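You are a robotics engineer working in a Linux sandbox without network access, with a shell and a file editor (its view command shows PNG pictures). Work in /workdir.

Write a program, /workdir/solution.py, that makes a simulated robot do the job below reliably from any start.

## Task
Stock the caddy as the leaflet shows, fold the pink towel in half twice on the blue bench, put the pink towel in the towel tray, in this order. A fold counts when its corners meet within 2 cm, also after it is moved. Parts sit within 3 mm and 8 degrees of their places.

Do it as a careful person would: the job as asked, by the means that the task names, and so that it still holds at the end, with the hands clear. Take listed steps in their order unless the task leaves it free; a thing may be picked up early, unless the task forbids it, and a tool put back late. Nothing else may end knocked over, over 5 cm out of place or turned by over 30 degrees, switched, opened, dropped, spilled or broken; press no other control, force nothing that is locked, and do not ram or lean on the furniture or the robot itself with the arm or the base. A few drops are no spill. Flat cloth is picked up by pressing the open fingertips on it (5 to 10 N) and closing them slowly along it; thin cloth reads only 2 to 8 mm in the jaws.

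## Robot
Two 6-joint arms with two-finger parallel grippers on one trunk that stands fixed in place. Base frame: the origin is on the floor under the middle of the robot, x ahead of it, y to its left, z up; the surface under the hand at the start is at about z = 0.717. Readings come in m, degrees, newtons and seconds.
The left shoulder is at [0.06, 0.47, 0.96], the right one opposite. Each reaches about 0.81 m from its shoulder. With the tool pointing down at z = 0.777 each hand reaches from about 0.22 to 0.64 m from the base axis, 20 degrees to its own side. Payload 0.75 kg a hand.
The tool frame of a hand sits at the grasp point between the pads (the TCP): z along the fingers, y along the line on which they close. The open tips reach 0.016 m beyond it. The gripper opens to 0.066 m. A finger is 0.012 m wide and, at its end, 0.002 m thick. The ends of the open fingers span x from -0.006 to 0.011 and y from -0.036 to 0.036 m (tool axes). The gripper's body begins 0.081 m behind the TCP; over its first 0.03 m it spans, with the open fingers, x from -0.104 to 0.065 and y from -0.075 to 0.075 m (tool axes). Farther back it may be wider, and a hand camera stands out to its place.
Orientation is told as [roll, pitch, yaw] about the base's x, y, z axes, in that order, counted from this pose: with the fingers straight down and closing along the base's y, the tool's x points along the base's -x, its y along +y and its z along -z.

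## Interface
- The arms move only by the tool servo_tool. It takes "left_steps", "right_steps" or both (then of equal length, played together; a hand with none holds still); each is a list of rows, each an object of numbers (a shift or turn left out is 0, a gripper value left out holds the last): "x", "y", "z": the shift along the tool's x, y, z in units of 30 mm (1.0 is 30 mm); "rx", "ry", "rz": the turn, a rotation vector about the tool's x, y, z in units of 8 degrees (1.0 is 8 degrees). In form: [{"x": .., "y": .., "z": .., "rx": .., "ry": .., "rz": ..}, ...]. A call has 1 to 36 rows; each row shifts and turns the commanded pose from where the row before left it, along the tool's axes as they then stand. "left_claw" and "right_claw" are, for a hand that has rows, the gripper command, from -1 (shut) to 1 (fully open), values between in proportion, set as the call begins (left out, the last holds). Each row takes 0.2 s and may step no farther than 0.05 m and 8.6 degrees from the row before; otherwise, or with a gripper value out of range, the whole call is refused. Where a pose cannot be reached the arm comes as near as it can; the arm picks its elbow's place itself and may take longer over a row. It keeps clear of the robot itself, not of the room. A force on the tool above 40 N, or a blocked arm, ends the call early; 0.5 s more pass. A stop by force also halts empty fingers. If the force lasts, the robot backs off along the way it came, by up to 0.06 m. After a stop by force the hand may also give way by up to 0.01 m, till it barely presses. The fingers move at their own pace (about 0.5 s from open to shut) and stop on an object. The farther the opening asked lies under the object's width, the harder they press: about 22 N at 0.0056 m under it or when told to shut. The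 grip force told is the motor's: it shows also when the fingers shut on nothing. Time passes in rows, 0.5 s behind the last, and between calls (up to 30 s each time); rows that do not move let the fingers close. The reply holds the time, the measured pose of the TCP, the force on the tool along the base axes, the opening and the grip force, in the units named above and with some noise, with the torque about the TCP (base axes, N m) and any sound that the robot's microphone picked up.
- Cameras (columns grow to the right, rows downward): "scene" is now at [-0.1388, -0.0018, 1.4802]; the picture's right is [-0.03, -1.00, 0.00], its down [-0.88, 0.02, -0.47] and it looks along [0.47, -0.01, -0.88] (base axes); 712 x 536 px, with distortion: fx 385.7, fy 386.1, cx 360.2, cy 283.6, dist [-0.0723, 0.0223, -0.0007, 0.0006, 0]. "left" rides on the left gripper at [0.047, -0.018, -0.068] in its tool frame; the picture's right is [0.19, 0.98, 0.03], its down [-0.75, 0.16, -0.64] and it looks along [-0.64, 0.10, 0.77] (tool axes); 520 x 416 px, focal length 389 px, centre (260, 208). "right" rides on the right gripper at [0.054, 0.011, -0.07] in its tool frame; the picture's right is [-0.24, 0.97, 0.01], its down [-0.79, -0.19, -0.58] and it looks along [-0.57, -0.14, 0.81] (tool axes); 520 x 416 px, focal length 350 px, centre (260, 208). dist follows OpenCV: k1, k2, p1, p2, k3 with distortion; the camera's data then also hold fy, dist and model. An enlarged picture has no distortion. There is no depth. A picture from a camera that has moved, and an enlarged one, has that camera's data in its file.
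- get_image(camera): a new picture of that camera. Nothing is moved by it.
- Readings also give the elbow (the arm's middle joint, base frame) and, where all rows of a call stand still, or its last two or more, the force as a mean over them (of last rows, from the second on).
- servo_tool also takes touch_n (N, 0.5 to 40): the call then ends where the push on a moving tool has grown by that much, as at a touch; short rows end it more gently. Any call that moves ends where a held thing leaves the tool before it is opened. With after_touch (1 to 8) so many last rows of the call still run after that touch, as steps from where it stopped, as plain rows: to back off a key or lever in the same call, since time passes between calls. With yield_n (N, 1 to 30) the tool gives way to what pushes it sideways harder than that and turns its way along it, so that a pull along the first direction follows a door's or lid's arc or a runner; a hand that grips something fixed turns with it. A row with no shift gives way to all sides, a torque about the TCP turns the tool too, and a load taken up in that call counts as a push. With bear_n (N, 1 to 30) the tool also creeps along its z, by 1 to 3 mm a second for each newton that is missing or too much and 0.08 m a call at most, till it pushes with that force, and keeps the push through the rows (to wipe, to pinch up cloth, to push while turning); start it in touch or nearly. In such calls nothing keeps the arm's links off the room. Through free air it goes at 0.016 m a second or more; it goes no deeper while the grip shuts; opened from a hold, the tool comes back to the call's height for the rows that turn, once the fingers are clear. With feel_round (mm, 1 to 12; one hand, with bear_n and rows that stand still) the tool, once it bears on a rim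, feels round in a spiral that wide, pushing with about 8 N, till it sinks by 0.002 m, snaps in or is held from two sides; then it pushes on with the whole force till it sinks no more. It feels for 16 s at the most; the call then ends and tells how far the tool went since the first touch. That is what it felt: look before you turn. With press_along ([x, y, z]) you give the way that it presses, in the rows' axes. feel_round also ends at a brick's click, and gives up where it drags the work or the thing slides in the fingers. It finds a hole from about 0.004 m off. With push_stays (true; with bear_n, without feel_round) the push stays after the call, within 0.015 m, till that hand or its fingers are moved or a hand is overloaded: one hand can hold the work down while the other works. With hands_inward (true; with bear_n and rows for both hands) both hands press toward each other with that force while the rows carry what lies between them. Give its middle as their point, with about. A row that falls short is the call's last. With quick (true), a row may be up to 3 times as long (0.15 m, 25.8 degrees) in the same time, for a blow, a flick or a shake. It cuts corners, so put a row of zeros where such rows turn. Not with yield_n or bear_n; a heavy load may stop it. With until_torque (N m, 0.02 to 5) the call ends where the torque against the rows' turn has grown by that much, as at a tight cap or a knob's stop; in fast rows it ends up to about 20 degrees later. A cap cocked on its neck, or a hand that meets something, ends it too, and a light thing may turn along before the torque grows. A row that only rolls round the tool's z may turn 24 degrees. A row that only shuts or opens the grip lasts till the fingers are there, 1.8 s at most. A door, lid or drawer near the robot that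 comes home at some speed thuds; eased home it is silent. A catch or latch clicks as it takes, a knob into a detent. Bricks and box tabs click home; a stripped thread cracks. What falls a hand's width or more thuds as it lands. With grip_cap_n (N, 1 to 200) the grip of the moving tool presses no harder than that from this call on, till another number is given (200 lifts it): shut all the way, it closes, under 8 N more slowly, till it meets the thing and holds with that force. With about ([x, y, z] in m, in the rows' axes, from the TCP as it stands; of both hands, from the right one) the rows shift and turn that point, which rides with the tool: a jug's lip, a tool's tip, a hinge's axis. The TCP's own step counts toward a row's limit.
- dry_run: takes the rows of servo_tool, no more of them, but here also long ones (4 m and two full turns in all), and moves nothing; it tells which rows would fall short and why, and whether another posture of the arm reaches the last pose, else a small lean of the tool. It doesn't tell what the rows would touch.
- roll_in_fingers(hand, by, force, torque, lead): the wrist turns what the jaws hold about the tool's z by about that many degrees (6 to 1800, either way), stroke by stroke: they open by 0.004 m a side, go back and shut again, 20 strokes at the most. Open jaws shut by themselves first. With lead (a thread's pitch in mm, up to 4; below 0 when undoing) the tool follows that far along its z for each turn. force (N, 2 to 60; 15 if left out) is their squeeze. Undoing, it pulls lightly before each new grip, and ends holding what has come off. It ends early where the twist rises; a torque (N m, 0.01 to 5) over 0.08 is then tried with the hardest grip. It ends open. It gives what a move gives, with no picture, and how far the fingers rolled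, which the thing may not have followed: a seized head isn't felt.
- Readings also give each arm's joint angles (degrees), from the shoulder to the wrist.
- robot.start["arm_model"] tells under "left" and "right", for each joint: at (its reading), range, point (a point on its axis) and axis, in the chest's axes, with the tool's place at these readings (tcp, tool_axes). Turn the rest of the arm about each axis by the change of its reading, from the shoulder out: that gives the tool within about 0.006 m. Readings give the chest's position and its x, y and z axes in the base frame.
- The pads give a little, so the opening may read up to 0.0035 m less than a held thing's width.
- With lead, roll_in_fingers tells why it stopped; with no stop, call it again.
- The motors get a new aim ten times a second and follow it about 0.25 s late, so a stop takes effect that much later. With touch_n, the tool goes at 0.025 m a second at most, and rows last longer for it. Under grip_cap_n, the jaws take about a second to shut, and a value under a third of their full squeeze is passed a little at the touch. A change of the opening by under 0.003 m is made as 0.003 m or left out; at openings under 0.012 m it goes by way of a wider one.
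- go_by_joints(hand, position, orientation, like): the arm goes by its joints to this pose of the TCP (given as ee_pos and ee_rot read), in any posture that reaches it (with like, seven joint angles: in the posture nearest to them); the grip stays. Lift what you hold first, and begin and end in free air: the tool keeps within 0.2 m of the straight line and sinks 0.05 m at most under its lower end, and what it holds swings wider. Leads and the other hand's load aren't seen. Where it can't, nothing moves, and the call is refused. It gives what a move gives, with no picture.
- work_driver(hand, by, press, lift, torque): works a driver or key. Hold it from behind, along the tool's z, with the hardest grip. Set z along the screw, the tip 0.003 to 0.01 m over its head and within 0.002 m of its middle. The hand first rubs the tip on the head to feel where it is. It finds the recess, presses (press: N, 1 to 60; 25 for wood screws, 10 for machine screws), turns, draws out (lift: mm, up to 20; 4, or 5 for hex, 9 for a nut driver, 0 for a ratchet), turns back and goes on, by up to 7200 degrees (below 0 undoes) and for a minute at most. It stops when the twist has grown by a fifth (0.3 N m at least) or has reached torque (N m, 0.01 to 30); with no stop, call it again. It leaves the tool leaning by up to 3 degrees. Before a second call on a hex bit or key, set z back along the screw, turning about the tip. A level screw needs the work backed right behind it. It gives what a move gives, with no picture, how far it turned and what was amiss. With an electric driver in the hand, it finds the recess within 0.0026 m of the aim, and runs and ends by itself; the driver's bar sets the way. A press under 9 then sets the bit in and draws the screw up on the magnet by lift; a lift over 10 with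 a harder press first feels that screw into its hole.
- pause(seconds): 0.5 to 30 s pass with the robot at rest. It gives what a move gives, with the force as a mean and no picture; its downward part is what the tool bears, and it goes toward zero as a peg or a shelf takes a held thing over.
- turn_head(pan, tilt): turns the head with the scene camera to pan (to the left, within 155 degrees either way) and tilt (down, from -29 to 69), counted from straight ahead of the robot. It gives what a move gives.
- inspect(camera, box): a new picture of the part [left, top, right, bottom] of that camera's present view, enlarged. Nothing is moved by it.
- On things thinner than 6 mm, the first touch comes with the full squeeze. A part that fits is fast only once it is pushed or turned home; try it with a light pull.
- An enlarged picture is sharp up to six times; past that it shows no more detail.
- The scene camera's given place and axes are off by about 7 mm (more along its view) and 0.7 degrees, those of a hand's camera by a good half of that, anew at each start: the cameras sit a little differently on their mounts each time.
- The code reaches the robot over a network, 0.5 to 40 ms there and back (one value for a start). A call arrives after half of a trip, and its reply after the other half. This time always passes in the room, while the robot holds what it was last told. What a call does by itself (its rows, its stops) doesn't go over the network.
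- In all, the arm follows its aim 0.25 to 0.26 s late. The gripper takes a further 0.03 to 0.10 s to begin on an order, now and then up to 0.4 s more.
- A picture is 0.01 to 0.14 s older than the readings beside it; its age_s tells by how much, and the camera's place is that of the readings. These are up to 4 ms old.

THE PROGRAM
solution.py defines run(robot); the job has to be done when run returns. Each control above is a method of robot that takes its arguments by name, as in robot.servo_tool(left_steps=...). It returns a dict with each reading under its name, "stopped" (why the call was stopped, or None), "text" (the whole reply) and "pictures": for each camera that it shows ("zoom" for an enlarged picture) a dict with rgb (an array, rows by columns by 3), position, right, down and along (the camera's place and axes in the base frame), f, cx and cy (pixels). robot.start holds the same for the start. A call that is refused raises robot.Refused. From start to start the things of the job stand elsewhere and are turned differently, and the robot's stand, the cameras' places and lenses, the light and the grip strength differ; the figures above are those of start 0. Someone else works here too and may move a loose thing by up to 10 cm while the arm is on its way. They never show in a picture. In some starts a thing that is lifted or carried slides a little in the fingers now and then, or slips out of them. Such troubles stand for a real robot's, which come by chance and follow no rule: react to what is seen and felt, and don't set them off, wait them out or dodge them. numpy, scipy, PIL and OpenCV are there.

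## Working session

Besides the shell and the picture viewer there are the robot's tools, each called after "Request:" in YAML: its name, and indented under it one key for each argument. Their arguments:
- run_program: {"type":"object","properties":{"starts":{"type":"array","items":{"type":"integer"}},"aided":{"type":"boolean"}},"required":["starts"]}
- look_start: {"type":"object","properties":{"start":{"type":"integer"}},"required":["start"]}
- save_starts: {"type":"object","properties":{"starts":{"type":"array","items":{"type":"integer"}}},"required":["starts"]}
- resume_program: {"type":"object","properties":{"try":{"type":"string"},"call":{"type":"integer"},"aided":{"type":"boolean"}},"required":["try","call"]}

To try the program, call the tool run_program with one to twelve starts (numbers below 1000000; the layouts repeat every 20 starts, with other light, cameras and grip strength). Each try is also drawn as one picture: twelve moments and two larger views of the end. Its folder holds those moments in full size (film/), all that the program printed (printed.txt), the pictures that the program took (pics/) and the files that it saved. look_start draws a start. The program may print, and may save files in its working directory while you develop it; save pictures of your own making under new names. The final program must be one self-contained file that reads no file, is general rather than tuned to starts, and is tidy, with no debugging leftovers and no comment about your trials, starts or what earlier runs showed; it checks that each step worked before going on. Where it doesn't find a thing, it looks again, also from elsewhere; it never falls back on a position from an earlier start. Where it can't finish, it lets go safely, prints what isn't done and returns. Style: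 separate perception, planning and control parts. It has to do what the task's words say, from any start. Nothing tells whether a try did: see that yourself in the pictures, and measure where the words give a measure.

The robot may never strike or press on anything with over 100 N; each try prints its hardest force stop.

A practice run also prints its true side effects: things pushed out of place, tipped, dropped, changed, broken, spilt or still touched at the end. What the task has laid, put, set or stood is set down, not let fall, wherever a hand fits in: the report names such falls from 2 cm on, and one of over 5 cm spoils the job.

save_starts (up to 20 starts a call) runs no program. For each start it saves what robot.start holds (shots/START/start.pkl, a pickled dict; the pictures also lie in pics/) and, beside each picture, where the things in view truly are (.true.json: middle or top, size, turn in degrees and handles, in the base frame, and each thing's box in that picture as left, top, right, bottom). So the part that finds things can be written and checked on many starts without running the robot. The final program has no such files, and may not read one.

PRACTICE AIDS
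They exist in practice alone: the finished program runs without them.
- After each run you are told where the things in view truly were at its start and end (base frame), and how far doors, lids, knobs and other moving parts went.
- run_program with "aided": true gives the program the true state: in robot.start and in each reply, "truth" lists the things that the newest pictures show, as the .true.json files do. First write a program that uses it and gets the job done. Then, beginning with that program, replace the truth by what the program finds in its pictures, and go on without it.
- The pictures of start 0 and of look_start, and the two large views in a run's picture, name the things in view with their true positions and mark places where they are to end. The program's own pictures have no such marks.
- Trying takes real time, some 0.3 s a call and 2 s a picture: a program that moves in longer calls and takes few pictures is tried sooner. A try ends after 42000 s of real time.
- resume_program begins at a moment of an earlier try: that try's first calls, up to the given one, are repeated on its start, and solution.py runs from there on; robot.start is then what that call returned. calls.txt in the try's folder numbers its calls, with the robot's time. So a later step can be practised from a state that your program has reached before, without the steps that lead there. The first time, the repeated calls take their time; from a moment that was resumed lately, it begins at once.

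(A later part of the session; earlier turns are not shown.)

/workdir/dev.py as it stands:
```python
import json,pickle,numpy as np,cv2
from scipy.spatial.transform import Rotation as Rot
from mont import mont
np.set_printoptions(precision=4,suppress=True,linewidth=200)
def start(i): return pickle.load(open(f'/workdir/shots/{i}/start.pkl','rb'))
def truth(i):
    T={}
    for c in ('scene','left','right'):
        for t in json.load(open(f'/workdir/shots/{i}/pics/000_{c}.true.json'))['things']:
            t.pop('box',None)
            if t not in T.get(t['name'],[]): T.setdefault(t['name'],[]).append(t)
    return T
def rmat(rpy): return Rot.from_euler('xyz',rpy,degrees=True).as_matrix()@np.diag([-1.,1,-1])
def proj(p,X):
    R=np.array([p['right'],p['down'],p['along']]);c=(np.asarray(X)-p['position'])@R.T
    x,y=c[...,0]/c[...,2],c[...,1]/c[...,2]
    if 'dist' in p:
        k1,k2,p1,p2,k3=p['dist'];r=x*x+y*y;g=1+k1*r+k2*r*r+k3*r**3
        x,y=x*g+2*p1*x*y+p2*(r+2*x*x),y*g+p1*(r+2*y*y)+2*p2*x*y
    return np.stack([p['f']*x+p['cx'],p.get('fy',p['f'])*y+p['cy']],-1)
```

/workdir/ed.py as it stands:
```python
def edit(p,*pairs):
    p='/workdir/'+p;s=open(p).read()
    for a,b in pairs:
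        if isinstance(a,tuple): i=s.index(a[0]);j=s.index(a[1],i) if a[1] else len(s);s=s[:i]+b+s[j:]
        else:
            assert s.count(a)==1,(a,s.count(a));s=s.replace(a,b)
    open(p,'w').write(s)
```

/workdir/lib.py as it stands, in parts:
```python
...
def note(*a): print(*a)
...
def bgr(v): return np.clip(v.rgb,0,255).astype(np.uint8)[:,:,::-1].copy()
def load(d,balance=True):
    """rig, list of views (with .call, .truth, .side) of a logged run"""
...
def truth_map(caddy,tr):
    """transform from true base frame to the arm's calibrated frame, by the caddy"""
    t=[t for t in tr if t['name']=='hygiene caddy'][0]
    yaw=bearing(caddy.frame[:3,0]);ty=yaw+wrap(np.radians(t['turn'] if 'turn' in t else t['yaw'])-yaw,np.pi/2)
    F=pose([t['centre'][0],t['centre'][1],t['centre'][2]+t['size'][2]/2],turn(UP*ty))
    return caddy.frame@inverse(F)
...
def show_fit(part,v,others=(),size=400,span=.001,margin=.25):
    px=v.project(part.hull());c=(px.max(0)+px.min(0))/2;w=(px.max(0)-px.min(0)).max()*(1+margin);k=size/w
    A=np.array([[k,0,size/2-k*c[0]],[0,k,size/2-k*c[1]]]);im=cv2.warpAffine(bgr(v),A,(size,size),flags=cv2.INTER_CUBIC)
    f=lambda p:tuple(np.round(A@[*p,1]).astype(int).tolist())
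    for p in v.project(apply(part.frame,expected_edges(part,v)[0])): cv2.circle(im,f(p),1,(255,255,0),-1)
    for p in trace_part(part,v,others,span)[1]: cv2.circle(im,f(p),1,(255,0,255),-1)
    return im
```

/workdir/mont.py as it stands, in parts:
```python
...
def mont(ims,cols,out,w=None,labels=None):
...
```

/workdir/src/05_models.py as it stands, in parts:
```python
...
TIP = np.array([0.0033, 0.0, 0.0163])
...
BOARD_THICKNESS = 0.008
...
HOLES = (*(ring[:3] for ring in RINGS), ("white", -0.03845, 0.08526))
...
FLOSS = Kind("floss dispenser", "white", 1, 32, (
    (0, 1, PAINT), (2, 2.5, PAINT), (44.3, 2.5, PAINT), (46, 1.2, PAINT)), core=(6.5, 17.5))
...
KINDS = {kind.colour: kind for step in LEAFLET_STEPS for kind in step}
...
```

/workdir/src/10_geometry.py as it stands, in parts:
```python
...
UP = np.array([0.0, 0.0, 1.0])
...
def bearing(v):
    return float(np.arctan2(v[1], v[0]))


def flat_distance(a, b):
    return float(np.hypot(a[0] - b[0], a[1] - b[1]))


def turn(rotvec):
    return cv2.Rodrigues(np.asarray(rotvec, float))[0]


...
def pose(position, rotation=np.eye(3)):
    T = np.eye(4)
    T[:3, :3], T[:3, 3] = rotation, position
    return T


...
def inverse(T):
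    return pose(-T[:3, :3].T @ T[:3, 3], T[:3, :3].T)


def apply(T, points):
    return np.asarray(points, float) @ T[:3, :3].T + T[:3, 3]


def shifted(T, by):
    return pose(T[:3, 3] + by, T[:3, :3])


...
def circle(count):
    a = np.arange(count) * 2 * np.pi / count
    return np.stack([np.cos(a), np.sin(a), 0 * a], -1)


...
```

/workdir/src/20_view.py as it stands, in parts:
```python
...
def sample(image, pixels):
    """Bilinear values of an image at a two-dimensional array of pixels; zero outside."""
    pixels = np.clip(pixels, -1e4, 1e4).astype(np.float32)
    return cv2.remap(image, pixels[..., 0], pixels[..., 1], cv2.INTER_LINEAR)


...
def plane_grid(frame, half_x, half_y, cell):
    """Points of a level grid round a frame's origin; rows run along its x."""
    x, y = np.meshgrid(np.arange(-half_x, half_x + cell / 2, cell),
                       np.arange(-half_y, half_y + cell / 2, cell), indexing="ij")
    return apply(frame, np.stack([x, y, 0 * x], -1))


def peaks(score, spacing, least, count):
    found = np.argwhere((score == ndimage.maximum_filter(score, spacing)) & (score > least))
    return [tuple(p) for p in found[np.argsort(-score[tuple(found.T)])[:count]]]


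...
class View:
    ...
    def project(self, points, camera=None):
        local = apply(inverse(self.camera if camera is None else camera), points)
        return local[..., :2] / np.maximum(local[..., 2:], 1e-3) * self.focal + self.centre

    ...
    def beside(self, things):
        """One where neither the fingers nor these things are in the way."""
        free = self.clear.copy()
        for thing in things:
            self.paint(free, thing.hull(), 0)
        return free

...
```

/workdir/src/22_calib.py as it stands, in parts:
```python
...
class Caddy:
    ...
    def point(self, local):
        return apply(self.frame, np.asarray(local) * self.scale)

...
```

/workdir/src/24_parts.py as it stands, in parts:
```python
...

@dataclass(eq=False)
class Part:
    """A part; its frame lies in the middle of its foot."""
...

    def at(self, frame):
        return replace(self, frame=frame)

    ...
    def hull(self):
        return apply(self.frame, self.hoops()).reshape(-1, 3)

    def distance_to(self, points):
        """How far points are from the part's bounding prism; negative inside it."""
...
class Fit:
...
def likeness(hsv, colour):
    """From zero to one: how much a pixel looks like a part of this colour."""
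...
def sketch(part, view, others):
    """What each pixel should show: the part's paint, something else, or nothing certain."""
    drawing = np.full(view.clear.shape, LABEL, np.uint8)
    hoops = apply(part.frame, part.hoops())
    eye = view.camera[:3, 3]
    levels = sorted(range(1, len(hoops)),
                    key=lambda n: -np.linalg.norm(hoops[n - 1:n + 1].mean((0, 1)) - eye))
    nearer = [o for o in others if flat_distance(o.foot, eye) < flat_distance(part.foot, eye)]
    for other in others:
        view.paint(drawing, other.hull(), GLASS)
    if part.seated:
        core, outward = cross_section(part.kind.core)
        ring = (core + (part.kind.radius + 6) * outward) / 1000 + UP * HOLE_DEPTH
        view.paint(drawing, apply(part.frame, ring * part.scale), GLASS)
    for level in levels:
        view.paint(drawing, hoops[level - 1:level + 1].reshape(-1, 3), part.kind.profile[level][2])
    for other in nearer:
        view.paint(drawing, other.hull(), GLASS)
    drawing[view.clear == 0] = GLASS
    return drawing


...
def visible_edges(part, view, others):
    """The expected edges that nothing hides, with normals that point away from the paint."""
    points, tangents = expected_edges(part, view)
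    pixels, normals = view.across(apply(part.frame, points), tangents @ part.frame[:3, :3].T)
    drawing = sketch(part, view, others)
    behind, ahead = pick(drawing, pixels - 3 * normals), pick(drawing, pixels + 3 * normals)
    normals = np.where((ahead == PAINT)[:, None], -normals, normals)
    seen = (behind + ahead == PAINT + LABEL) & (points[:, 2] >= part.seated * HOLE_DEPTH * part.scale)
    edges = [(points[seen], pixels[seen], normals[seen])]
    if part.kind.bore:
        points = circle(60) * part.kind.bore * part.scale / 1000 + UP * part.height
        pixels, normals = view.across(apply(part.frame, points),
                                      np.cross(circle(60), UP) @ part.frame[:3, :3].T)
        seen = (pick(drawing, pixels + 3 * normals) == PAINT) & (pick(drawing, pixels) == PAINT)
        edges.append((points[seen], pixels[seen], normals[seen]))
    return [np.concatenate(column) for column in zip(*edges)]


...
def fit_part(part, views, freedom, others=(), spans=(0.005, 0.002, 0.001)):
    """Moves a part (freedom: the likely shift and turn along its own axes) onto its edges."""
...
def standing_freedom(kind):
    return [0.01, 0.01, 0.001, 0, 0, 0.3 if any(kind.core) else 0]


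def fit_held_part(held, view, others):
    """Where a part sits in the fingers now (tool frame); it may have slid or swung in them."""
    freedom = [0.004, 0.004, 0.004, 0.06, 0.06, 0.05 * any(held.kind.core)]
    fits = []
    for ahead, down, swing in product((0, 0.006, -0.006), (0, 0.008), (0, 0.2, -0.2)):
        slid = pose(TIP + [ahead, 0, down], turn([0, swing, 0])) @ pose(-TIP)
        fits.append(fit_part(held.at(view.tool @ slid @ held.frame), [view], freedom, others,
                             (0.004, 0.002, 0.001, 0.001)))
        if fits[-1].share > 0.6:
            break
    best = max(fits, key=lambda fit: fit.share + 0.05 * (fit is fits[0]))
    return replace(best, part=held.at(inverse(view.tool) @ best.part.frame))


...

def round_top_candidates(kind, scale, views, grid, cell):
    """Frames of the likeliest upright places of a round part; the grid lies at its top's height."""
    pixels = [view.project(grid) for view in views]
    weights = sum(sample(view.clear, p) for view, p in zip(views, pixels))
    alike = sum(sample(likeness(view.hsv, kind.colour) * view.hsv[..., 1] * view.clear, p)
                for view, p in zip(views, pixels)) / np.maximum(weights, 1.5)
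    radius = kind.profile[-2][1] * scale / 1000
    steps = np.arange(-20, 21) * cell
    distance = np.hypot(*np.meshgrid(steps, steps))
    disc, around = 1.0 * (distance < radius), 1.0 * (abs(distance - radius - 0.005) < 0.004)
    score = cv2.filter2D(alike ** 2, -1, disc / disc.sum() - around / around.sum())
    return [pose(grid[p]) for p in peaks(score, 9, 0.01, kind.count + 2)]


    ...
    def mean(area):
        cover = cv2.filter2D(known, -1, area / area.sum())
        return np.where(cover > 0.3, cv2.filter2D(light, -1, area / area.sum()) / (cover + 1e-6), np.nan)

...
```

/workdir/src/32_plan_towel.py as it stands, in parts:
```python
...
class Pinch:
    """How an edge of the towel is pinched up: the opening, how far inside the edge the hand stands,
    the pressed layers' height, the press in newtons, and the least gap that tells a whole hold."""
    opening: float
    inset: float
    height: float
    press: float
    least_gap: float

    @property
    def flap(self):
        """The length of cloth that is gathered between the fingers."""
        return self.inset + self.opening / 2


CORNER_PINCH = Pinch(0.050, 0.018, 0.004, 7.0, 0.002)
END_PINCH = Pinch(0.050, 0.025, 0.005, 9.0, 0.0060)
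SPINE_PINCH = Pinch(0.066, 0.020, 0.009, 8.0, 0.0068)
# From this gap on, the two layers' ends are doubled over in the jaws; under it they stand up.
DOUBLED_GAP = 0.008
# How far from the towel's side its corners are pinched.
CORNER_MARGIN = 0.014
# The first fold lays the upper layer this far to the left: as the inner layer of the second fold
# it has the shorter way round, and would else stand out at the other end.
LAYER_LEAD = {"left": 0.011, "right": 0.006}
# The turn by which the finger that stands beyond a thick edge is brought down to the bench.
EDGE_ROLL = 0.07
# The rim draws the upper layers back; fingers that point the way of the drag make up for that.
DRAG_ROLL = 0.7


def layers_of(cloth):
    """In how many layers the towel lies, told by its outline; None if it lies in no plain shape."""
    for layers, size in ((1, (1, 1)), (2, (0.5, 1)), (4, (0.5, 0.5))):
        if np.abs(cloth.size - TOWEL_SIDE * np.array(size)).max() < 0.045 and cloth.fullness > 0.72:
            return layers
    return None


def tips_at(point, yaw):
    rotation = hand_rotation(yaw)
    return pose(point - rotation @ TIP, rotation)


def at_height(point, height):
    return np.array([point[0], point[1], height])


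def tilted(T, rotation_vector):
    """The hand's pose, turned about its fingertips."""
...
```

```bash
cd /workdir && cat > an14.py <<'E'
from lib import *
np.set_printoptions(precision=1,suppress=True,linewidth=200)
for s in (13,4,7,18,2,6):
    rig,V,caddy,L=load(f'runs/012_start{s}');M=truth_map(caddy,V[1].truth);last=None
    print('==',s)
    for v in V:
        if v.opening>.06 or v.opening<.01: continue
        P=[(np.linalg.norm(apply(inverse(v.tool)@M,t['centre'])-TIP),i) for i,t in enumerate(v.truth) if t['name'] in[k.name for k in KINDS.values()]]
        t=v.truth[min(P)[1]];p=apply(inverse(v.tool)@M,t['centre'])*1e3
        if last and last[0]==t['name'] and v.call-last[2]<7 and np.linalg.norm(p-last[1])>2 or(s==13 and 'floss' in t['name']): print(v.call,t['name'],p,p-last[1],t['tilt'])
        last=t['name'],p,v.call
E
python3 an14.py; grep -h -v -e cand -e 'in hand' -e hover -e grasp -e calib runs/035*/out.txt | cut -c1-110
```

```text
== 13
86 microbrush tube [ 8.6 -1.5 32.1] [ 0.4 -1.7 -1.3] 2
111 brushing timer [ 7.6 -2.1 37.6] [-0.5 -2.4 -1.2] 2
133 floss dispenser [ 5.1 -1.7 26.6] [ -1.6  -0.7 -10.9] 0
136 floss dispenser [ 5.9 -0.6 24.2] [ 0.7  1.1 -2.4] 1
140 floss dispenser [ 6.5 -0.1 24.5] [0.6 0.4 0.3] 8
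143 floss dispenser [ 5.4  0.2 24.9] [-1.1  0.4  0.5] 9
161 varnish bottle [ 1.8 -2.  19.5] [-1.4 -1.4 -1. ] 0
186 varnish bottle [ 2.  -2.1 22.1] [-0.9 -2.1 -0.6] 1
211 mixing pot [ 7.5  1.8 22.3] [-1.6  2.2 -0.9] 0
236 mixing pot [ 3.8 -2.1 23.9] [-1.3 -2.2 -1.1] 5
== 4
39 polish tub [ 5.3  0.2 25.5] [3.  0.6 1.4] 13
44 polish tub [ 3.6 -0.3 24.5] [-1.7 -0.5 -1. ] 13
51 polish tub [ 5.2  0.2 22.6] [ 1.6  0.3 -2.2] 21
56 polish tub [ 8.4 -0.4 20.5] [ 2.7 -0.9 -2.1] 20
80 mouthwash beaker [ 20.4 -58.4 129.3] [ 15.2 -59.2  93.9] 0
159 brushing timer [ 3.4 -0.2 40.5] [ 0.5 -1.1  4. ] 1
186 floss dispenser [ 4.   0.1 28.1] [-0.  -0.5  3.5] 1
== 7
36 polish tub [ 3.7 -0.  24.8] [-2.  -0.7 -0.7] 1
61 mouthwash beaker [ 2.7 -1.  35.6] [-2.6 -0.6  0.7] 0
86 microbrush tube [ 3.8 -1.2 32.9] [ 1.7 -1.8 -0.7] 0
136 floss dispenser [ 2.   1.  24.1] [-2.2  0.3 -0. ] 1
214 mixing pot [ 6.5  1.9 22.9] [-2.4  0.9  1.1] 1
== 18
36 polish tub [ 5.5 -0.2 22.6] [ 0.2 -2.  -0.9] 1
88 microbrush tube [10.6 -1.3 30.7] [ 1.3 -3.2 -0. ] 1
113 brushing timer [ 9.1 -0.7 35.8] [-1.3 -1.5 -0.5] 1
138 floss dispenser [ 2.9  0.3 24.8] [ 1.4 -2.8 -0.9] 4
239 mixing pot [ 4.7  0.4 22.5] [ 2.9 -2.3  0.3] 0
== 2
63 mouthwash beaker [ 2.4  0.5 33.8] [-1.7  0.9 -0.4] 1
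113 brushing timer [ 5.7 -0.4 35.2] [-0.6 -2.2 -0.1] 1
199 floss dispenser [ 4.2 -0.2 24.8] [ 0.1 -2.7  0.2] 1
224 mixing pot [ 9.8  1.  22.2] [-1.9  1.2  0.3] 1
249 mixing pot [ 6.4 -1.5 22.6] [-1.5 -2.5  0.1] 2
== 6
36 polish tub [ 3.5 -0.8 22.9] [ 0.5 -2.3 -0.2] 8
61 mouthwash beaker [ 1.7 -0.7 33.6] [-3.3 -0.3  0. ] 0
68 mouthwash beaker [ 4.8 -1.4 33.8] [ 2.7 -0.1 -0.1] 6
98 microbrush tube [ 5.3 -1.5 30.1] [-0.1 -4.5 -1. ] 1
148 varnish bottle [ 4.  -0.3 23.8] [-3.   0.7  3.2] 1
173 floss dispenser [ 3.1  0.6 23.6] [-3.2  2.3 -0.7] 1
198 varnish bottle [ 1.2  0.4 20.7] [-4.8 -0.3 -0. ] 1
223 mixing pot [ 8.   2.2 21.3] [-1.9  0.4 -0.6] 0
248 mixing pot [ 4.9 -1.6 22.1] [-3.  -2.8 -0.7] 0
[35 60s] !! None {'left hand out of reach, approached as far as the arm can': "row 7 (row 7: the arm can't tak
[36 60s] !! None {'left hand out of reach, approached as far as the arm can': "row 1 (row 1: the arm can't tak
[38 63s] !! None {'left hand out of reach, approached as far as the arm can': "row 1 (row 1: the arm can't tak
[92 144s] mouthwash beaker [0.439, 0.19, 0.741] 90
[92 144s] microbrush tube [0.06, 0.46, 0.008] 90
[92 144s] varnish bottle [0.331, 0.353, 0.738] 90
[92 144s] varnish bottle [0.326, 0.264, 0.738] 90
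[92 144s] floss dispenser [0.56, 0.276, 0.768] 90
[92 144s] wall 161 cpu 16.52
[35 62s] !! None {'left hand out of reach, approached as far as the arm can': "row 14 (row 14: the arm can't t
[36 62s] !! None {'left hand out of reach, approached as far as the arm can': "row 1 (row 1: the arm can't tak
[38 65s] !! None {'left hand out of reach, approached as far as the arm can': "row 1 (row 1: the arm can't tak
[80 127s] !! None {'left hand out of reach, approached as far as the arm can': 'row 10 (row 10: joint 4, 6 at 
[81 128s] !! None {'left hand out of reach, approached as far as the arm can': 'row 3 (row 3: joint 4, 6 at it
[83 130s] !! None {'left hand out of reach, approached as far as the arm can': 'row 1 (row 1: joint 4, 6 at it
[85 132s] !! None {'left hand out of reach, approached as far as the arm can': 'row 1 (row 1: joint 4, 6 at it
[87 133s] !! None {'left hand out of reach, approached as far as the arm can': 'row 1 (row 1: joint 4, 6 at it
[89 134s] !! None {'left hand out of reach, approached as far as the arm can': 'row 1 (row 1: joint 4, 6 at it
[91 134s] !! None {'left hand out of reach, approached as far as the arm can': "row 1 (row 1: the arm can't ta
[92 134s] microbrush tube [0.425, 0.453, 0.012] 90
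[92 134s] mixing pot [0.268, 0.291, 0.745] 90
[92 134s] varnish bottle [0.318, 0.402, 0.742] 90
[92 134s] wall 154.3 cpu 17.7
[50 81s] !! None {'left hand out of reach, approached as far as the arm can': "row 5 (row 5: the arm can't tak
[51 82s] !! None {'left hand out of reach, approached as far as the arm can': "row 1 (row 1: the arm can't tak
[92 142s] microbrush tube [0.442, 0.472, 0.731] 90
[92 142s] mixing pot [0.374, 0.482, 0.736] 90
[92 142s] floss dispenser [0.152, 0.242, 0.0] 90
[92 142s] wall 157.7 cpu 16.43
[35 61s] !! None {'left hand out of reach, approached as far as the arm can': "row 9 (row 9: the arm can't tak
[36 62s] !! None {'left hand out of reach, approached as far as the arm can': "row 1 (row 1: the arm can't tak
[38 64s] !! None {'left hand out of reach, approached as far as the arm can': "row 1 (row 1: the arm can't tak
[40 67s] !! None {'left hand out of reach, approached as far as the arm can': "row 2 (row 2: the arm can't tak
[50 80s] !! None {'left hand out of reach, approached as far as the arm can': 'row 8 (row 8: joint 4, 6 at its
[51 81s] !! None {'left hand out of reach, approached as far as the arm can': 'row 1 (row 1: joint 6 at its en
[53 84s] !! None {'left hand out of reach, approached as far as the arm can': 'row 1 (row 1: joint 6 at its en
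[55 85s] !! None {'left hand out of reach, approached as far as the arm can': 'row 2 (row 2: joint 6 at its en
[57 87s] !! None {'left hand out of reach, approached as far as the arm can': 'row 2 (row 2: joint 6 at its en
[58 88s] !! None {'left hand out of reach, approached as far as the arm can': 'row 2 (row 2: joint 4, 6 at its
[60 90s] FAIL the brushing timer is not in the hand
[73 111s] !! None {'left hand out of reach, approached as far as the arm can': 'row 14 (row 14: joint 4, 6 at 
[74 112s] !! None {'left hand out of reach, approached as far as the arm can': 'row 1 (row 1: joint 4, 6 at it
[76 114s] !! None {'left hand out of reach, approached as far as the arm can': 'row 1 (row 1: joint 4, 6 at it
[77 115s] !! stopped in row 2 (left hand): the arm was blocked; the commanded pose is now the measured one {}
[78 116s] !! None {'left hand out of reach, approached as far as the arm can': 'row 1 (row 1: joint 6 at its e
[80 116s] !! None {'left hand out of reach, approached as far as the arm can': 'row 1 (row 1: joint 6 at its e
[82 117s] !! None {'left hand out of reach, approached as far as the arm can': 'row 1 (row 1: joint 6 at its e
[84 118s] !! None {'left hand out of reach, approached as far as the arm can': 'row 1 (row 1: joint 6 at its e
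[85 118s] microbrush tube [0.325, 0.321, 0.744] 90
[85 118s] mixing pot [0.271, 0.342, 0.749] 91
[85 118s] floss dispenser [0.302, 0.297, 0.752] 119
[85 118s] wall 128.8 cpu 15.66
[51 83s] !! None {'left hand out of reach, approached as far as the arm can': 'row 6 (row 6: joint 6 at its en
[80 123s] !! None {'left hand out of reach, approached as far as the arm can': "row 7 (row 7: the arm can't ta
[81 124s] !! None {'left hand out of reach, approached as far as the arm can': "row 1 (row 1: the arm can't ta
[83 126s] !! None {'left hand out of reach, approached as far as the arm can': "row 1 (row 1: the arm can't ta
[85 128s] !! None {'left hand out of reach, approached as far as the arm can': "row 1 (row 1: the arm can't ta
[87 129s] !! None {'left hand out of reach, approached as far as the arm can': "row 1 (row 1: the arm can't ta
[92 136s] microbrush tube [0.288, 0.157, 0.731] 90
[92 136s] mixing pot [0.295, 0.289, 0.736] 90
[92 136s] mixing pot [0.314, 0.119, 0.736] 90
[92 136s] varnish bottle [0.603, 0.296, 0.753] 61
[92 136s] wall 157 cpu 16.32
[51 83s] !! None {'left hand out of reach, approached as far as the arm can': 'row 5 (row 5: joint 6 at its en
[92 141s] brushing timer [0.426, 0.298, 0.739] 90
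[92 141s] microbrush tube [-0.205, 0.46, 0.008] 90
[92 141s] varnish bottle [0.342, 0.386, 0.737] 90
[92 141s] floss dispenser [0.331, 0.337, 0.734] 90
[92 141s] wall 145.1 cpu 17.14
[41 68s] FAIL the microbrush tube is not where it was
[70 109s] !! None {'left hand out of reach, approached as far as the arm can': "row 3 (row 3: the arm would me
[81 124s] brushing timer [0.458, 0.35, 0.738] 90
[81 124s] microbrush tube [0.354, 0.387, 0.734] 90
[81 124s] mixing pot [-0.168, 0.244, 0.011] 90
[81 124s] wall 141.3 cpu 15.41
[50 80s] !! None {'left hand out of reach, approached as far as the arm can': "row 8 (row 8: the arm can't tak
[51 80s] !! None {'left hand out of reach, approached as far as the arm can': "row 1 (row 1: the arm can't tak
[81 125s] !! None {'left hand out of reach, approached as far as the arm can': 'row 4 (row 4: joint 6 at its e
[85 132s] !! None {'left hand out of reach, approached as far as the arm can': 'row 11 (row 11: joint 4 at its
[87 133s] !! None {'left hand out of reach, approached as far as the arm can': 'row 1 (row 1: joint 4 at its e
[89 134s] !! None {'left hand out of reach, approached as far as the arm can': 'row 1 (row 1: joint 4 at its e
[91 135s] !! None {'left hand out of reach, approached as far as the arm can': 'row 2 (row 2: joint 4 at its e
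[92 135s] brushing timer [0.437, 0.212, 0.74] 90
[92 135s] varnish bottle [0.367, 0.176, 0.738] 90
[92 135s] floss dispenser [0.062, 0.194, 0.055] 90
[92 135s] wall 141.8 cpu 15.59
```

```bash
cd /workdir && cp -r src tmp/src_035 && python3 - <<'E'
from ed import edit
edit('src/24_parts.py',
(('    @property\n    def height(self):','    def at(self, frame):'),'''    @property
    def size(self):
        across = 2 * (self.kind.radius + np.array(self.kind.core))
        return np.r_[across, self.kind.profile[-1][0]] * self.scale / 1000

    @property
    def height(self):
        return self.size[2]

    @property
    def middle(self):
        return apply(self.frame, UP * self.height / 2)

    @property
    def heart(self):
        """The point on its axis that the edges seen from above fix best."""
        return apply(self.frame, UP * 0.75 * self.height)

    @property
    def tilt(self):
        return float(np.arccos(np.clip(self.frame[2, 2], -1, 1)))

    def width(self, hand):
        """The part's width along a hand's closing line."""
        return self.size[np.abs(hand[:3, 1] @ self.frame[:3, :3]).argmax()]

    def turned_to(self, rotation):
        """The part in this attitude, its middle where it is."""
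        return self.at(pose(self.middle - rotation @ UP * self.height / 2, rotation))

    def resting_at(self, point):
        """The part with its middle over the point, and its lowest point level with it."""
        return self.at(shifted(self.frame, point - at_height(self.middle, self.hull()[:, 2].min())))

'''),
("if flat_distance(o.foot, eye) < flat_distance(part.foot, eye)]","if flat_distance(o.middle, eye) < flat_distance(part.middle, eye)]"),
("    if part.kind.bore:\n","    if part.kind.bore and apply(inverse(part.frame), view.camera[:3, 3])[2] > part.height:\n"),
(('def round_top_candidates',None),'''class Search:
    """Seeks parts of one kind in several views, apart from the parts that are known."""
    CELL = 0.003

    def __init__(self, kind, views, caddy, known):
        self.model = Part(kind, caddy.scale, np.eye(4))
        self.views, self.caddy, self.known = views, caddy, known
        self.free = [view.beside(known) for view in views]
        # A clear edge of the paint is a step of about one in these.
        self.paints = [4 * np.log(cv2.blur(view.rgb.min(2), (3, 3)) + 20) if kind.colour == "white"
                       else np.float32(2.5 * likeness(view.hsv, kind.colour) * view.hsv[..., 1])
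                       for view in views]

    def spots(self, count):
        """The places where the views agree best on a blob of the paint."""
        grids = np.array([plane_grid(self.caddy.frame @ pose([-0.1, -0.06, z]), 0.26, 0.23, self.CELL)
                          for z in np.arange(-0.015, 0.06, 0.012)])
        scores = []
        for grid in grids:
            pixels = [view.project(grid) for view in self.views]
            seen, paint = (
                ndimage.gaussian_filter(sum(map(sample, images, pixels)), 0.3 * self.model.size[:2].mean() / self.CELL)
                for images in (self.free, map(np.multiply, self.free, self.paints)))
            (xx, xy), (_, yy) = map(np.gradient, np.gradient(paint / (seen + 1e-6)))
            scores.append((-(xx + yy) / 2 - np.hypot((xx - yy) / 2, xy)) * np.clip(seen - 0.7, 0, 2))
        return [grids[p] for p in peaks(np.array(scores), (13, 9, 9), 0.002, count)]

    def placed(self, attitude, spot, levels):
        """How clearly, and where near the spot, a part in this attitude rests on one of the levels."""
        part = self.model.turned_to(attitude).resting_at(at_height(spot, levels[0]))
        shifts = np.array([plane_grid(pose(UP * (level - levels[0])), 0.028, 0.028, 0.0035)
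                           for level in levels]).reshape(-1, 3)
        steps, counts = np.zeros(len(shifts)), 30.0
        for view, free, paint in zip(self.views, self.free, self.paints):
            _, pixels, normals = (column[::2] for column in visible_edges(part, view, []))
            if len(pixels):
                pixels = pixels + (view.project(part.middle + shifts) - view.project(part.middle))[:, None]
                out = normals * 0.003 * view.focal / np.linalg.norm(part.middle - view.camera[:3, 3])
                seen = sample(free, pixels + out)
                step = np.clip(sample(paint, pixels - out) - sample(paint, pixels + out), -0.5, 1.0)
                steps, counts = steps + (seen * step).sum(1), counts + seen.sum(1)
        best = np.argmax(steps / counts)
        return (steps / counts)[best], part.at(shifted(part.frame, shifts[best]))

    def standing(self):
        """Fits of parts that stand on the board."""
        fits = []
        for spot in self.spots(self.model.kind.count + 3):
            _, part = max((self.placed(attitude, spot, [self.caddy.board_height])
                           for attitude in upright_attitudes(self.model.kind)), key=lambda p: p[0])
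            fits.append(fit_part(part, self.views, standing_freedom(part.kind), self.known))
        return fits

    def fallen(self):
        """Fits of parts that stand, lean or lie on the bench, the board or the caddy."""
        kind, fits = self.model.kind, []
        levels = self.caddy.board_height + np.array([0, -1, 1, 2, 3]) * BOARD_THICKNESS * self.caddy.scale
        for spot in self.spots(kind.count + 2):
            guesses = sorted((self.placed(attitude, spot, levels)
                              for attitude in upright_attitudes(kind) + fallen_attitudes(kind)),
                             key=lambda p: -p[0])
            fits += [fit_fallen_part(part, self.views, self.known) for score, part in guesses[:4] if score > 0.2]
        return fits


def upright_attitudes(kind):
    return [turn(UP * yaw) for yaw in np.radians(np.arange(0, 180 if any(kind.core) else 1, 15))]


def fallen_attitudes(kind):
    angles = [(0, tilt, yaw) for tilt, step in ((25, 45), (55, 30), (90, 15)) for yaw in range(0, 360, step)]
    if any(kind.core):
        angles += [(90, 0, yaw) for yaw in range(0, 180, 15)]
    return list(Rotation.from_euler("xyz", angles, degrees=True).as_matrix())


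def fit_fallen_part(part, views, others):
    freedom = [0.01, 0.01, 0.01, 0.3, 0.3, 0.3 * any(part.kind.core)]
    return fit_part(part, views, freedom, others, (0.005, 0.003, 0.002, 0.001))


def find_parts(views, caddy, wanted, known=()):
    """The wanted parts (a kind may be listed twice), as far as the views show them."""
    parts = []
    kinds = sorted(set(wanted), key=lambda kind: (kind.colour == "white", -kind.profile[-1][0]))
    for (seek, least), kind in product(((Search.standing, 0.7), (Search.fallen, 0.45)), kinds):
        missing = wanted.count(kind) - [part.kind for part in parts].count(kind)
        if not missing:
            continue
        fits = sorted(seek(Search(kind, views, caddy, [*known, *parts])), key=lambda fit: -fit.share)
        note('  cand', seek.__name__, kind.name, [(f.agreeing, f.sought, round(np.degrees(f.part.tilt))) for f in fits[:5]])
        for fit in fits:
            if (missing and fit.share > least and fit.agreeing > 70
                    and all(other.distance_to(fit.part.middle) > 0.004 for other in [*known, *parts])):
                parts.append(fit.part)
                missing -= 1
    return parts
'''))
edit('src/32_plan_towel.py',('''def at_height(point, height):
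    return np.array([point[0], point[1], height])


''',''))
edit('src/10_geometry.py',('def turn(rotvec):','''def at_height(point, height):
    return np.array([point[0], point[1], height])


def turn(rotvec):'''))
E
cat > an15.py <<'E'
import lib,sys,time
from lib import *
from multiprocessing import Pool
cv2.setNumThreads(1)
def one(a):
    d,last=a.split(':');out=[];lib.note=lambda *x:out.append(x)
    rig,V,caddy,L=load('runs/'+d);M=truth_map(caddy,V[1].truth)
    W=[v for v in V if v.call<=int(last)][-4:];t0=time.time()
    P=find_parts(W,caddy,[KINDS[h[0]] for h in HOLES]);s=f'{a} {time.time()-t0:.0f}s found {len(P)}'
    T={}
    for v in W:
        for t in v.truth:
            if t['name'] in[k.name for k in KINDS.values()] and t['centre'][2]>.6: T[t['name'],tuple(t['centre'])]=t
    for t in T.values():
        c=apply(M,t['centre']);m=[p for p in P if p.kind.name==t['name'] and np.linalg.norm(p.middle-c)<.02]
        if not m: s+=f"\n   MISSED {t['name']} {t['tilt']}"
        elif t['tilt']>2 or m[0].tilt>.02 or np.linalg.norm(m[0].middle-c)>.004: s+=f"\n   {t['name']} {t['tilt']} est {np.degrees(m[0].tilt):.0f} {np.round((m[0].middle-c)*1e3)}"
    s+='\n   first '+' '.join(f"{o[2].split()[1][:4]} {o[3][0][0]/(o[3][0][1]+15):.2f}" for o in out if o[1]=='standing' and o[3])
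    for o in out:
        if o[1]=='fallen': s+=f'\n      {o[2]} {o[3][:4]}'
    pickle.dump([(p.kind.colour,p.frame) for p in P],open(f'tmp/P_{d}.pkl','wb'))
    return s
if __name__=='__main__':
    for s in Pool(4).map(one,sys.argv[1:]): print(s)
E
nproc; OMP_NUM_THREADS=1 python3 an15.py 012_start1:24 012_start2:24 028_start8:24 012_start4:24 032_start9:24 032_start19:24 035_start{0,2,3,5,11}:99
```

```text
2
012_start1:24 18s found 9
   first beak 0.72 time 0.88 tube 0.80 bott 0.79 tub 0.80 pot 0.85 disp 0.94
      varnish bottle [(346, 459, 1), (330, 456, 0), (309, 468, 2), (213, 407, 14)]
012_start2:24 15s found 9
   MISSED floss dispenser 0
   first beak 0.74 time 0.86 tube 0.81 bott 0.85 tub 0.78 pot 0.90 disp 0.29
      floss dispenser [(157, 297, 94), (143, 276, 50), (122, 241, 89), (115, 294, 31)]
028_start8:24 21s found 8
   MISSED mixing pot 0
   MISSED floss dispenser 0
   first beak 0.72 time 0.84 tube 0.81 bott 0.80 tub 0.81 pot 0.89 disp 0.32
      mixing pot [(57, 128, 95), (56, 129, 96), (48, 109, 90), (46, 111, 97)]
      floss dispenser [(196, 280, 91), (175, 285, 101), (165, 284, 49), (164, 284, 49)]
012_start4:24 7s found 9
   first beak 0.72 time 0.87 tube 0.89 bott 0.74 tub 0.81 pot 0.89 disp 0.90
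032_start9:24 12s found 8
   MISSED mouthwash beaker 0
   polish tub 0 est 0 [-1.  6. -0.]
   brushing timer 0 est 0 [-0.  4. -0.]
   microbrush tube 0 est 0 [1. 7. 0.]
   mixing pot 0 est 0 [3. 3. 0.]
   varnish bottle 0 est 0 [-2.  4.  0.]
   varnish bottle 0 est 0 [3. 5. 0.]
   first beak 0.69 time 0.85 tube 0.85 bott 0.82 tub 0.79 pot 0.89 disp 0.94
      mouthwash beaker [(175, 523, 5), (118, 352, 118), (100, 342, 125), (79, 316, 110)]
032_start19:24 22s found 9
   polish tub 0 est 14 [-0.  1.  0.]
   MISSED floss dispenser 0
   first beak 0.75 time 0.86 tube 0.93 bott 0.85 tub 0.68 pot 0.80 disp 0.33
      polish tub [(185, 230, 14), (175, 220, 15), (173, 221, 15), (178, 232, 14)]
      floss dispenser [(164, 298, 45), (159, 295, 88), (158, 298, 45), (147, 295, 87)]
035_start0:99 33s found 8
   mouthwash beaker 90 est 91 [ 1. -1. -1.]
   varnish bottle 90 est 91 [ 1. -1. -1.]
   varnish bottle 90 est 91 [ 1. -2. -0.]
   floss dispenser 90 est 90 [ 1.  1. -1.]
   first beak 0.12 time 0.90 tube 0.27 bott 0.21 tub 0.84 pot 0.91 disp 0.28
      mouthwash beaker [(265, 268, 91), (265, 268, 91), (264, 268, 91), (264, 268, 91)]
      microbrush tube []
      varnish bottle [(448, 472, 91), (450, 476, 91), (448, 476, 91), (448, 477, 91)]
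      floss dispenser [(299, 304, 90), (299, 304, 90), (299, 304, 90), (298, 303, 90)]
035_start2:99 47s found 5
   MISSED mouthwash beaker 0
   MISSED brushing timer 0
   microbrush tube 90 est 90 [ 3. -3.  0.]
   MISSED mixing pot 90
   mixing pot 90 est 89 [ 2. -2.  0.]
   varnish bottle 61 est 65 [-11.  -1.   9.]
   MISSED floss dispenser 0
   first beak 0.67 time 0.72 tube 0.12 bott 0.94 tub 0.85 pot 0.25 disp 0.25
      mouthwash beaker [(183, 515, 63), (164, 464, 87), (155, 462, 80), (175, 524, 62)]
      brushing timer [(66, 128, 52), (61, 134, 101), (60, 135, 101), (59, 133, 99)]
      microbrush tube [(343, 353, 90), (343, 353, 90), (342, 352, 90), (342, 352, 90)]
      varnish bottle [(116, 163, 65), (71, 159, 31), (94, 217, 37), (152, 367, 49)]
      mixing pot [(279, 327, 89), (279, 327, 89), (331, 419, 90), (329, 418, 90)]
      floss dispenser [(97, 206, 89), (83, 185, 90), (82, 188, 90), (54, 127, 90)]
035_start3:99 43s found 8
   brushing timer 90 est 91 [ 1. -1. -0.]
   mixing pot 0 est 0 [ 1. -4.  0.]
   varnish bottle 90 est 91 [-1. -3.  0.]
   floss dispenser 90 est 93 [ 0. -4. -1.]
   first beak 0.18 time 0.12 tube 0.12 bott 0.79 tub 0.84 pot 0.91 disp 0.45
      mouthwash beaker [(371, 381, 1), (126, 275, 97), (121, 277, 104), (118, 275, 103)]
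      brushing timer [(371, 378, 91), (370, 378, 91), (369, 378, 91), (368, 378, 91)]
      microbrush tube [(84, 194, 54), (88, 204, 55), (86, 203, 55), (72, 177, 90)]
      varnish bottle [(445, 494, 91), (444, 493, 91), (444, 493, 91), (446, 496, 91)]
      floss dispenser [(301, 310, 93), (299, 308, 87), (118, 201, 75), (108, 218, 51)]
035_start5:99 34s found 7
   MISSED mouthwash beaker 0
   brushing timer 90 est 91 [-0. -1. -1.]
   microbrush tube 90 est 91 [-1. -3. -0.]
   mixing pot 0 est 81 [ 2. -0. -3.]
   MISSED floss dispenser 0
   first beak 0.64 time 0.20 tube 0.12 bott 0.75 tub 0.78 pot 0.20 disp 0.26
      mouthwash beaker [(95, 383, 109), (66, 337, 97), (88, 476, 50), (67, 394, 87)]
      brushing timer [(315, 378, 91), (315, 379, 91), (317, 382, 92), (311, 382, 92)]
      microbrush tube [(445, 463, 91), (445, 463, 91), (444, 463, 91), (443, 463, 91)]
      mixing pot [(174, 316, 81), (169, 317, 83), (148, 316, 83), (138, 315, 80)]
      floss dispenser [(161, 283, 51), (151, 286, 89), (138, 307, 81), (136, 311, 98)]
035_start11:99 27s found 8
   MISSED mouthwash beaker 0
   polish tub 0 est 41 [ 8. -1.  3.]
   microbrush tube 90 est 90 [ 1. -1.  1.]
   mixing pot 90 est 89 [ 1. -2.  1.]
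   first beak 0.63 time 0.85 tube 0.17 bott 0.74 tub 0.25 pot 0.85 disp 0.29
      mouthwash beaker [(102, 365, 110), (86, 323, 113), (76, 332, 107), (75, 333, 102)]
      microbrush tube [(388, 410, 90), (392, 415, 93), (392, 415, 93), (392, 415, 93)]
      polish tub [(213, 303, 41), (196, 319, 29), (202, 343, 40), (199, 342, 35)]
      mixing pot [(288, 300, 89), (288, 300, 89), (287, 300, 89), (287, 300, 89)]
      floss dispenser [(163, 274, 95), (155, 274, 87), (148, 273, 87), (147, 288, 46)]
```

```bash
cd /workdir && cat > an16.py <<'E'
import lib,sys,time
from lib import *
ims=[]
for d,last,name in(('035_start5',99,'mouthwash beaker'),('032_start19',24,'polish tub'),('035_start5',99,'floss dispenser')):
    rig,V,caddy,L=load('runs/'+d);M=truth_map(caddy,V[1].truth)
    W=[v for v in V if v.call<=int(last)][-4:]
    t=[t for t in W[0].truth if t['name']==name][0];k=[k for k in KINDS.values() if k.name==name][0]
    p=Part(k,caddy.scale,pose(at_height(apply(M,t['centre']),caddy.board_height),turn(UP*np.radians(t['yaw']+90))))
    f=fit_part(p,W,standing_freedom(k));print(f.agreeing,f.sought,(f.part.foot-p.foot)*1e3)
    ims+=[show_fit(f.part,v,size=300) for v in W]
    if k is FLOSS:
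        known=[Part(KINDS[c],caddy.scale,F) for c,F in pickle.load(open(f'tmp/P_{d}.pkl','rb')) if c!='white']
        S=Search(k,W,caddy,known);sp=S.spots(4);print([np.round((s-p.foot)*1e3) for s in sp],t['yaw']+90)
        for a in upright_attitudes(k):
            sc,q=S.placed(a,sp[0],[caddy.board_height]);f=fit_part(q,W,standing_freedom(k),known);print(round(np.degrees(bearing(a[:,0]))),round(sc,2),np.round((q.foot-p.foot)*1e3),round(f.share,2))
mont(ims,4,'tmp/m.png',300)
E
python3 an16.py
```

```text
370 563 [ 2.0172 -1.4325 -0.9478]
176 243 [-0.9783 -2.2901  0.0568]
302 326 [ 0.7097 -3.7746 -1.0011]
[array([214., -74.,  22.]), array([202.,  60.,  22.]), array([208.,  16.,  22.]), array([ -18., -120.,   10.])] 200.0
0 0.25 [221. -85.   0.] 0.16
15 0.25 [224. -85.   0.] 0.18
30 0.22 [228. -85.   0.] 0.17
45 0.21 [224. -57.   0.] 0.12
60 0.22 [235. -78.   0.] 0.15
75 0.24 [228. -64.   0.] 0.09
90 0.26 [231. -74.   0.] 0.1
105 0.28 [210. -74.   0.] 0.09
120 0.22 [242. -60.   0.] 0.13
135 0.23 [228. -85.   0.] 0.13
150 0.25 [224. -85.   0.] 0.16
165 0.24 [221. -81.   0.] 0.14
```

View /workdir/tmp/m.png

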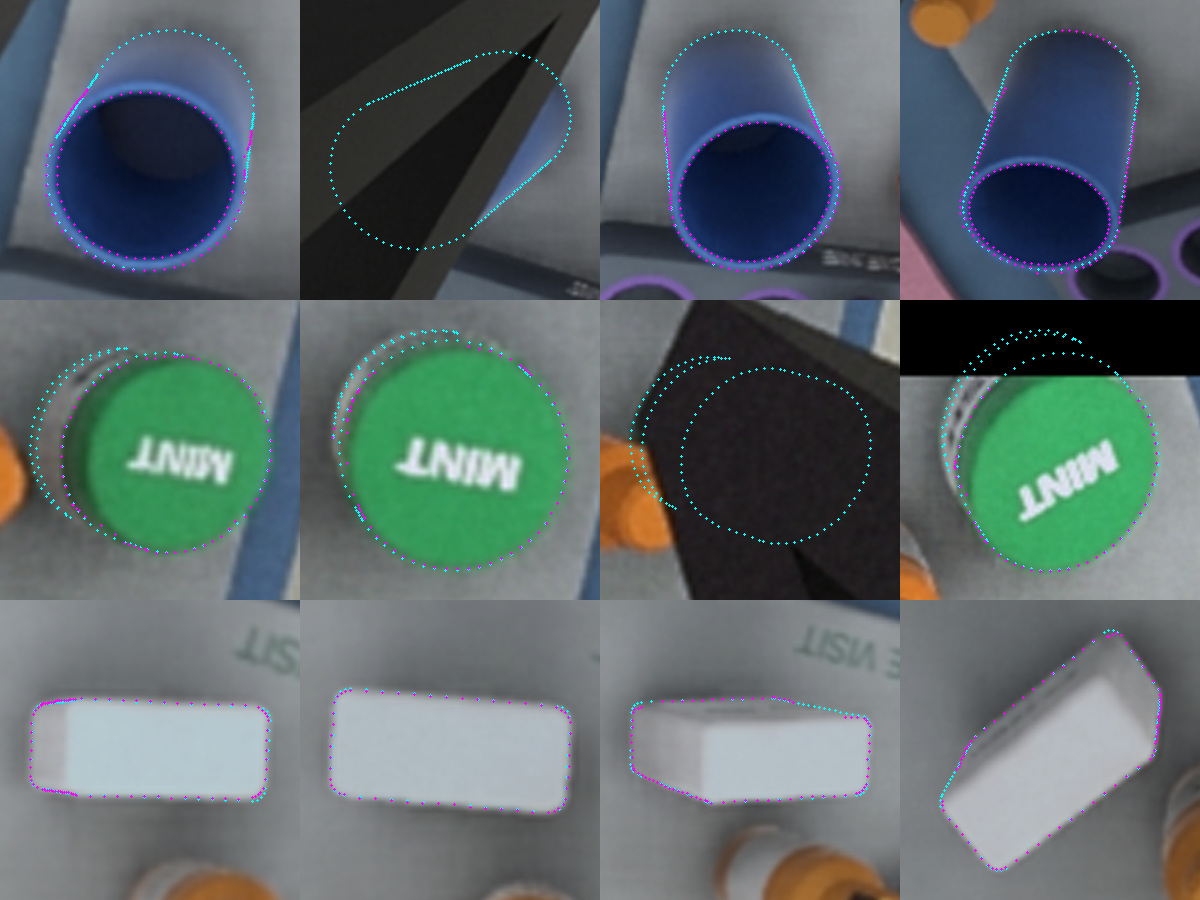

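```bash
cd /workdir && python3 - <<'E'
from ed import edit
edit('src/24_parts.py',
('4 * np.log(cv2.blur(view.rgb.min(2), (3, 3)) + 20)','np.maximum(cv2.blur(view.rgb.min(2), (3, 3)), 85) / 35'),
(('    def standing(self):','def upright_attitudes'),'''    def best_fits(self, attitudes, spot, levels, freedom, count):
        guesses = sorted((self.placed(attitude, spot, levels) for attitude in attitudes), key=lambda g: -g[0])
        return [fit_part(part, self.views, freedom, self.known, WIDE_SPANS)
                for score, part in guesses[:count] if score > 0.12]

    def standing(self):
        """Fits of parts that stand on the board."""
        kind = self.model.kind
        return [fit for spot in self.spots(kind.count + 4)
                for fit in self.best_fits(upright_attitudes(kind), spot, [self.caddy.board_height],
                                          standing_freedom(kind), 2)]

    def fallen(self):
        """Fits of parts that stand, lean or lie on the bench, the board or the caddy."""
        kind, fits = self.model.kind, []
        levels = self.caddy.board_height + np.arange(-1, 4) * BOARD_THICKNESS * self.caddy.scale
        for spot in self.spots(kind.count + 2):
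            fits += self.best_fits(fallen_attitudes(kind), spot, levels, fallen_freedom(kind), 5)
            for level in levels:
                fits += self.best_fits(upright_attitudes(kind), spot, [level], fallen_freedom(kind) / 4, 1)
        return fits


'''),
(('def fit_fallen_part','def find_parts'),''),
('def fit_held_part(','''def fallen_freedom(kind):
    return np.array([0.01, 0.01, 0.01, 0.3, 0.3, 0.3 if any(kind.core) else 0])


def fit_held_part('''),
('@dataclass(eq=False)\nclass Part:','''# How far edges are sought in the rounds of a fit whose first guess is rough.
WIDE_SPANS = (0.005, 0.003, 0.002, 0.001)


@dataclass(eq=False)\nclass Part:'''),
('(Search.standing, 0.7), (Search.fallen, 0.45)','(Search.standing, 0.55), (Search.fallen, 0.5)'))
E
OMP_NUM_THREADS=1 python3 an15.py 012_start1:24 012_start2:24 028_start8:24 032_start19:24 035_start{2,5,11}:99
```

```text
012_start1:24 8s found 9
   first beak 0.72 time 0.88 tube 0.80 bott 0.80 tub 0.80 pot 0.84 disp 0.94
012_start2:24 9s found 9
   first beak 0.73 time 0.85 tube 0.81 bott 0.86 tub 0.78 pot 0.90 disp 0.86
028_start8:24 19s found 9
   first beak 0.72 time 0.83 tube 0.81 bott 0.80 tub 0.81 pot 0.88 disp 0.92
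      mixing pot [(353, 443, 1), (237, 433, 2), (57, 128, 95), (56, 129, 96)]
032_start19:24 9s found 9
   first beak 0.75 time 0.85 tube 0.93 bott 0.85 tub 0.67 pot 0.80 disp 0.94
035_start2:99 39s found 6
   MISSED brushing timer 0
   microbrush tube 90 est 90 [ 3. -3.  0.]
   MISSED mixing pot 90
   mixing pot 90 est 89 [ 2. -2.  0.]
   varnish bottle 61 est 65 [-11.  -1.   9.]
   MISSED floss dispenser 0
   first beak 0.67 time 0.73 tube 0.12 bott 0.94 tub 0.85 pot 0.26 disp 0.28
      brushing timer [(61, 134, 101), (60, 135, 101), (58, 132, 99), (57, 131, 98)]
      microbrush tube [(343, 353, 90), (343, 353, 90), (343, 353, 90), (342, 352, 90)]
      varnish bottle [(116, 163, 65), (110, 168, 64), (57, 130, 31), (147, 362, 49)]
      mixing pot [(280, 327, 89), (279, 327, 89), (279, 327, 89), (331, 419, 90)]
      floss dispenser [(114, 264, 59), (105, 264, 60), (90, 264, 32), (90, 264, 93)]
035_start5:99 32s found 8
   brushing timer 90 est 91 [-0. -1. -1.]
   microbrush tube 90 est 91 [-1. -3. -0.]
   mixing pot 0 est 1 [ 1.  0. -2.]
   floss dispenser 0 est 0 [ 1. -4. -2.]
   first beak 0.63 time 0.19 tube 0.11 bott 0.74 tub 0.78 pot 0.21 disp 0.89
      brushing timer [(315, 378, 91), (315, 379, 91), (317, 382, 92), (311, 382, 92)]
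      microbrush tube [(445, 463, 91), (445, 463, 91), (444, 463, 91), (446, 466, 91)]
      mixing pot [(414, 520, 1), (393, 521, 1), (380, 520, 1), (174, 316, 81)]
035_start11:99 37s found 9
   microbrush tube 90 est 90 [ 1. -1.  1.]
   mixing pot 90 est 89 [ 1. -2.  1.]
   first beak 0.63 time 0.85 tube 0.18 bott 0.75 tub 0.25 pot 0.85 disp 0.29
      microbrush tube [(388, 410, 90), (392, 415, 93), (392, 415, 93), (392, 415, 93)]
      polish tub [(288, 326, 1), (290, 333, 1), (281, 325, 1), (220, 299, 50)]
      mixing pot [(288, 300, 89), (288, 300, 89), (287, 300, 89), (287, 300, 89)]
      floss dispenser [(162, 230, 96), (159, 234, 90), (155, 230, 84), (165, 247, 31)]
```

```bash
cd /workdir && cat > an17.py <<'E'
import lib,sys,time
from lib import *
ims=[]
for a in sys.argv[2:]:
    d,last=a.split(':');rig,V,caddy,L=load('runs/'+d)
    for v in [v for v in V if v.call<=int(last)][-int(sys.argv[1]):]:
        im=bgr(v)
        for c,F in pickle.load(open(f'tmp/P_{d}.pkl','rb')):
            p=Part(KINDS[c],caddy.scale,F);cv2.polylines(im,[cv2.convexHull(np.int32(v.project(p.hull())))],True,(0,255,255),1)
            cv2.circle(im,tuple(np.int32(v.project(p.foot)).tolist()),2,(255,255,255),-1)
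        ims.append(im[::-1,::-1].copy())
mont(ims,int(sys.argv[1]),'tmp/m.png',1560//int(sys.argv[1]))
E
python3 an17.py 4 035_start{2,11,5}:99
```

```text
(no output)
```

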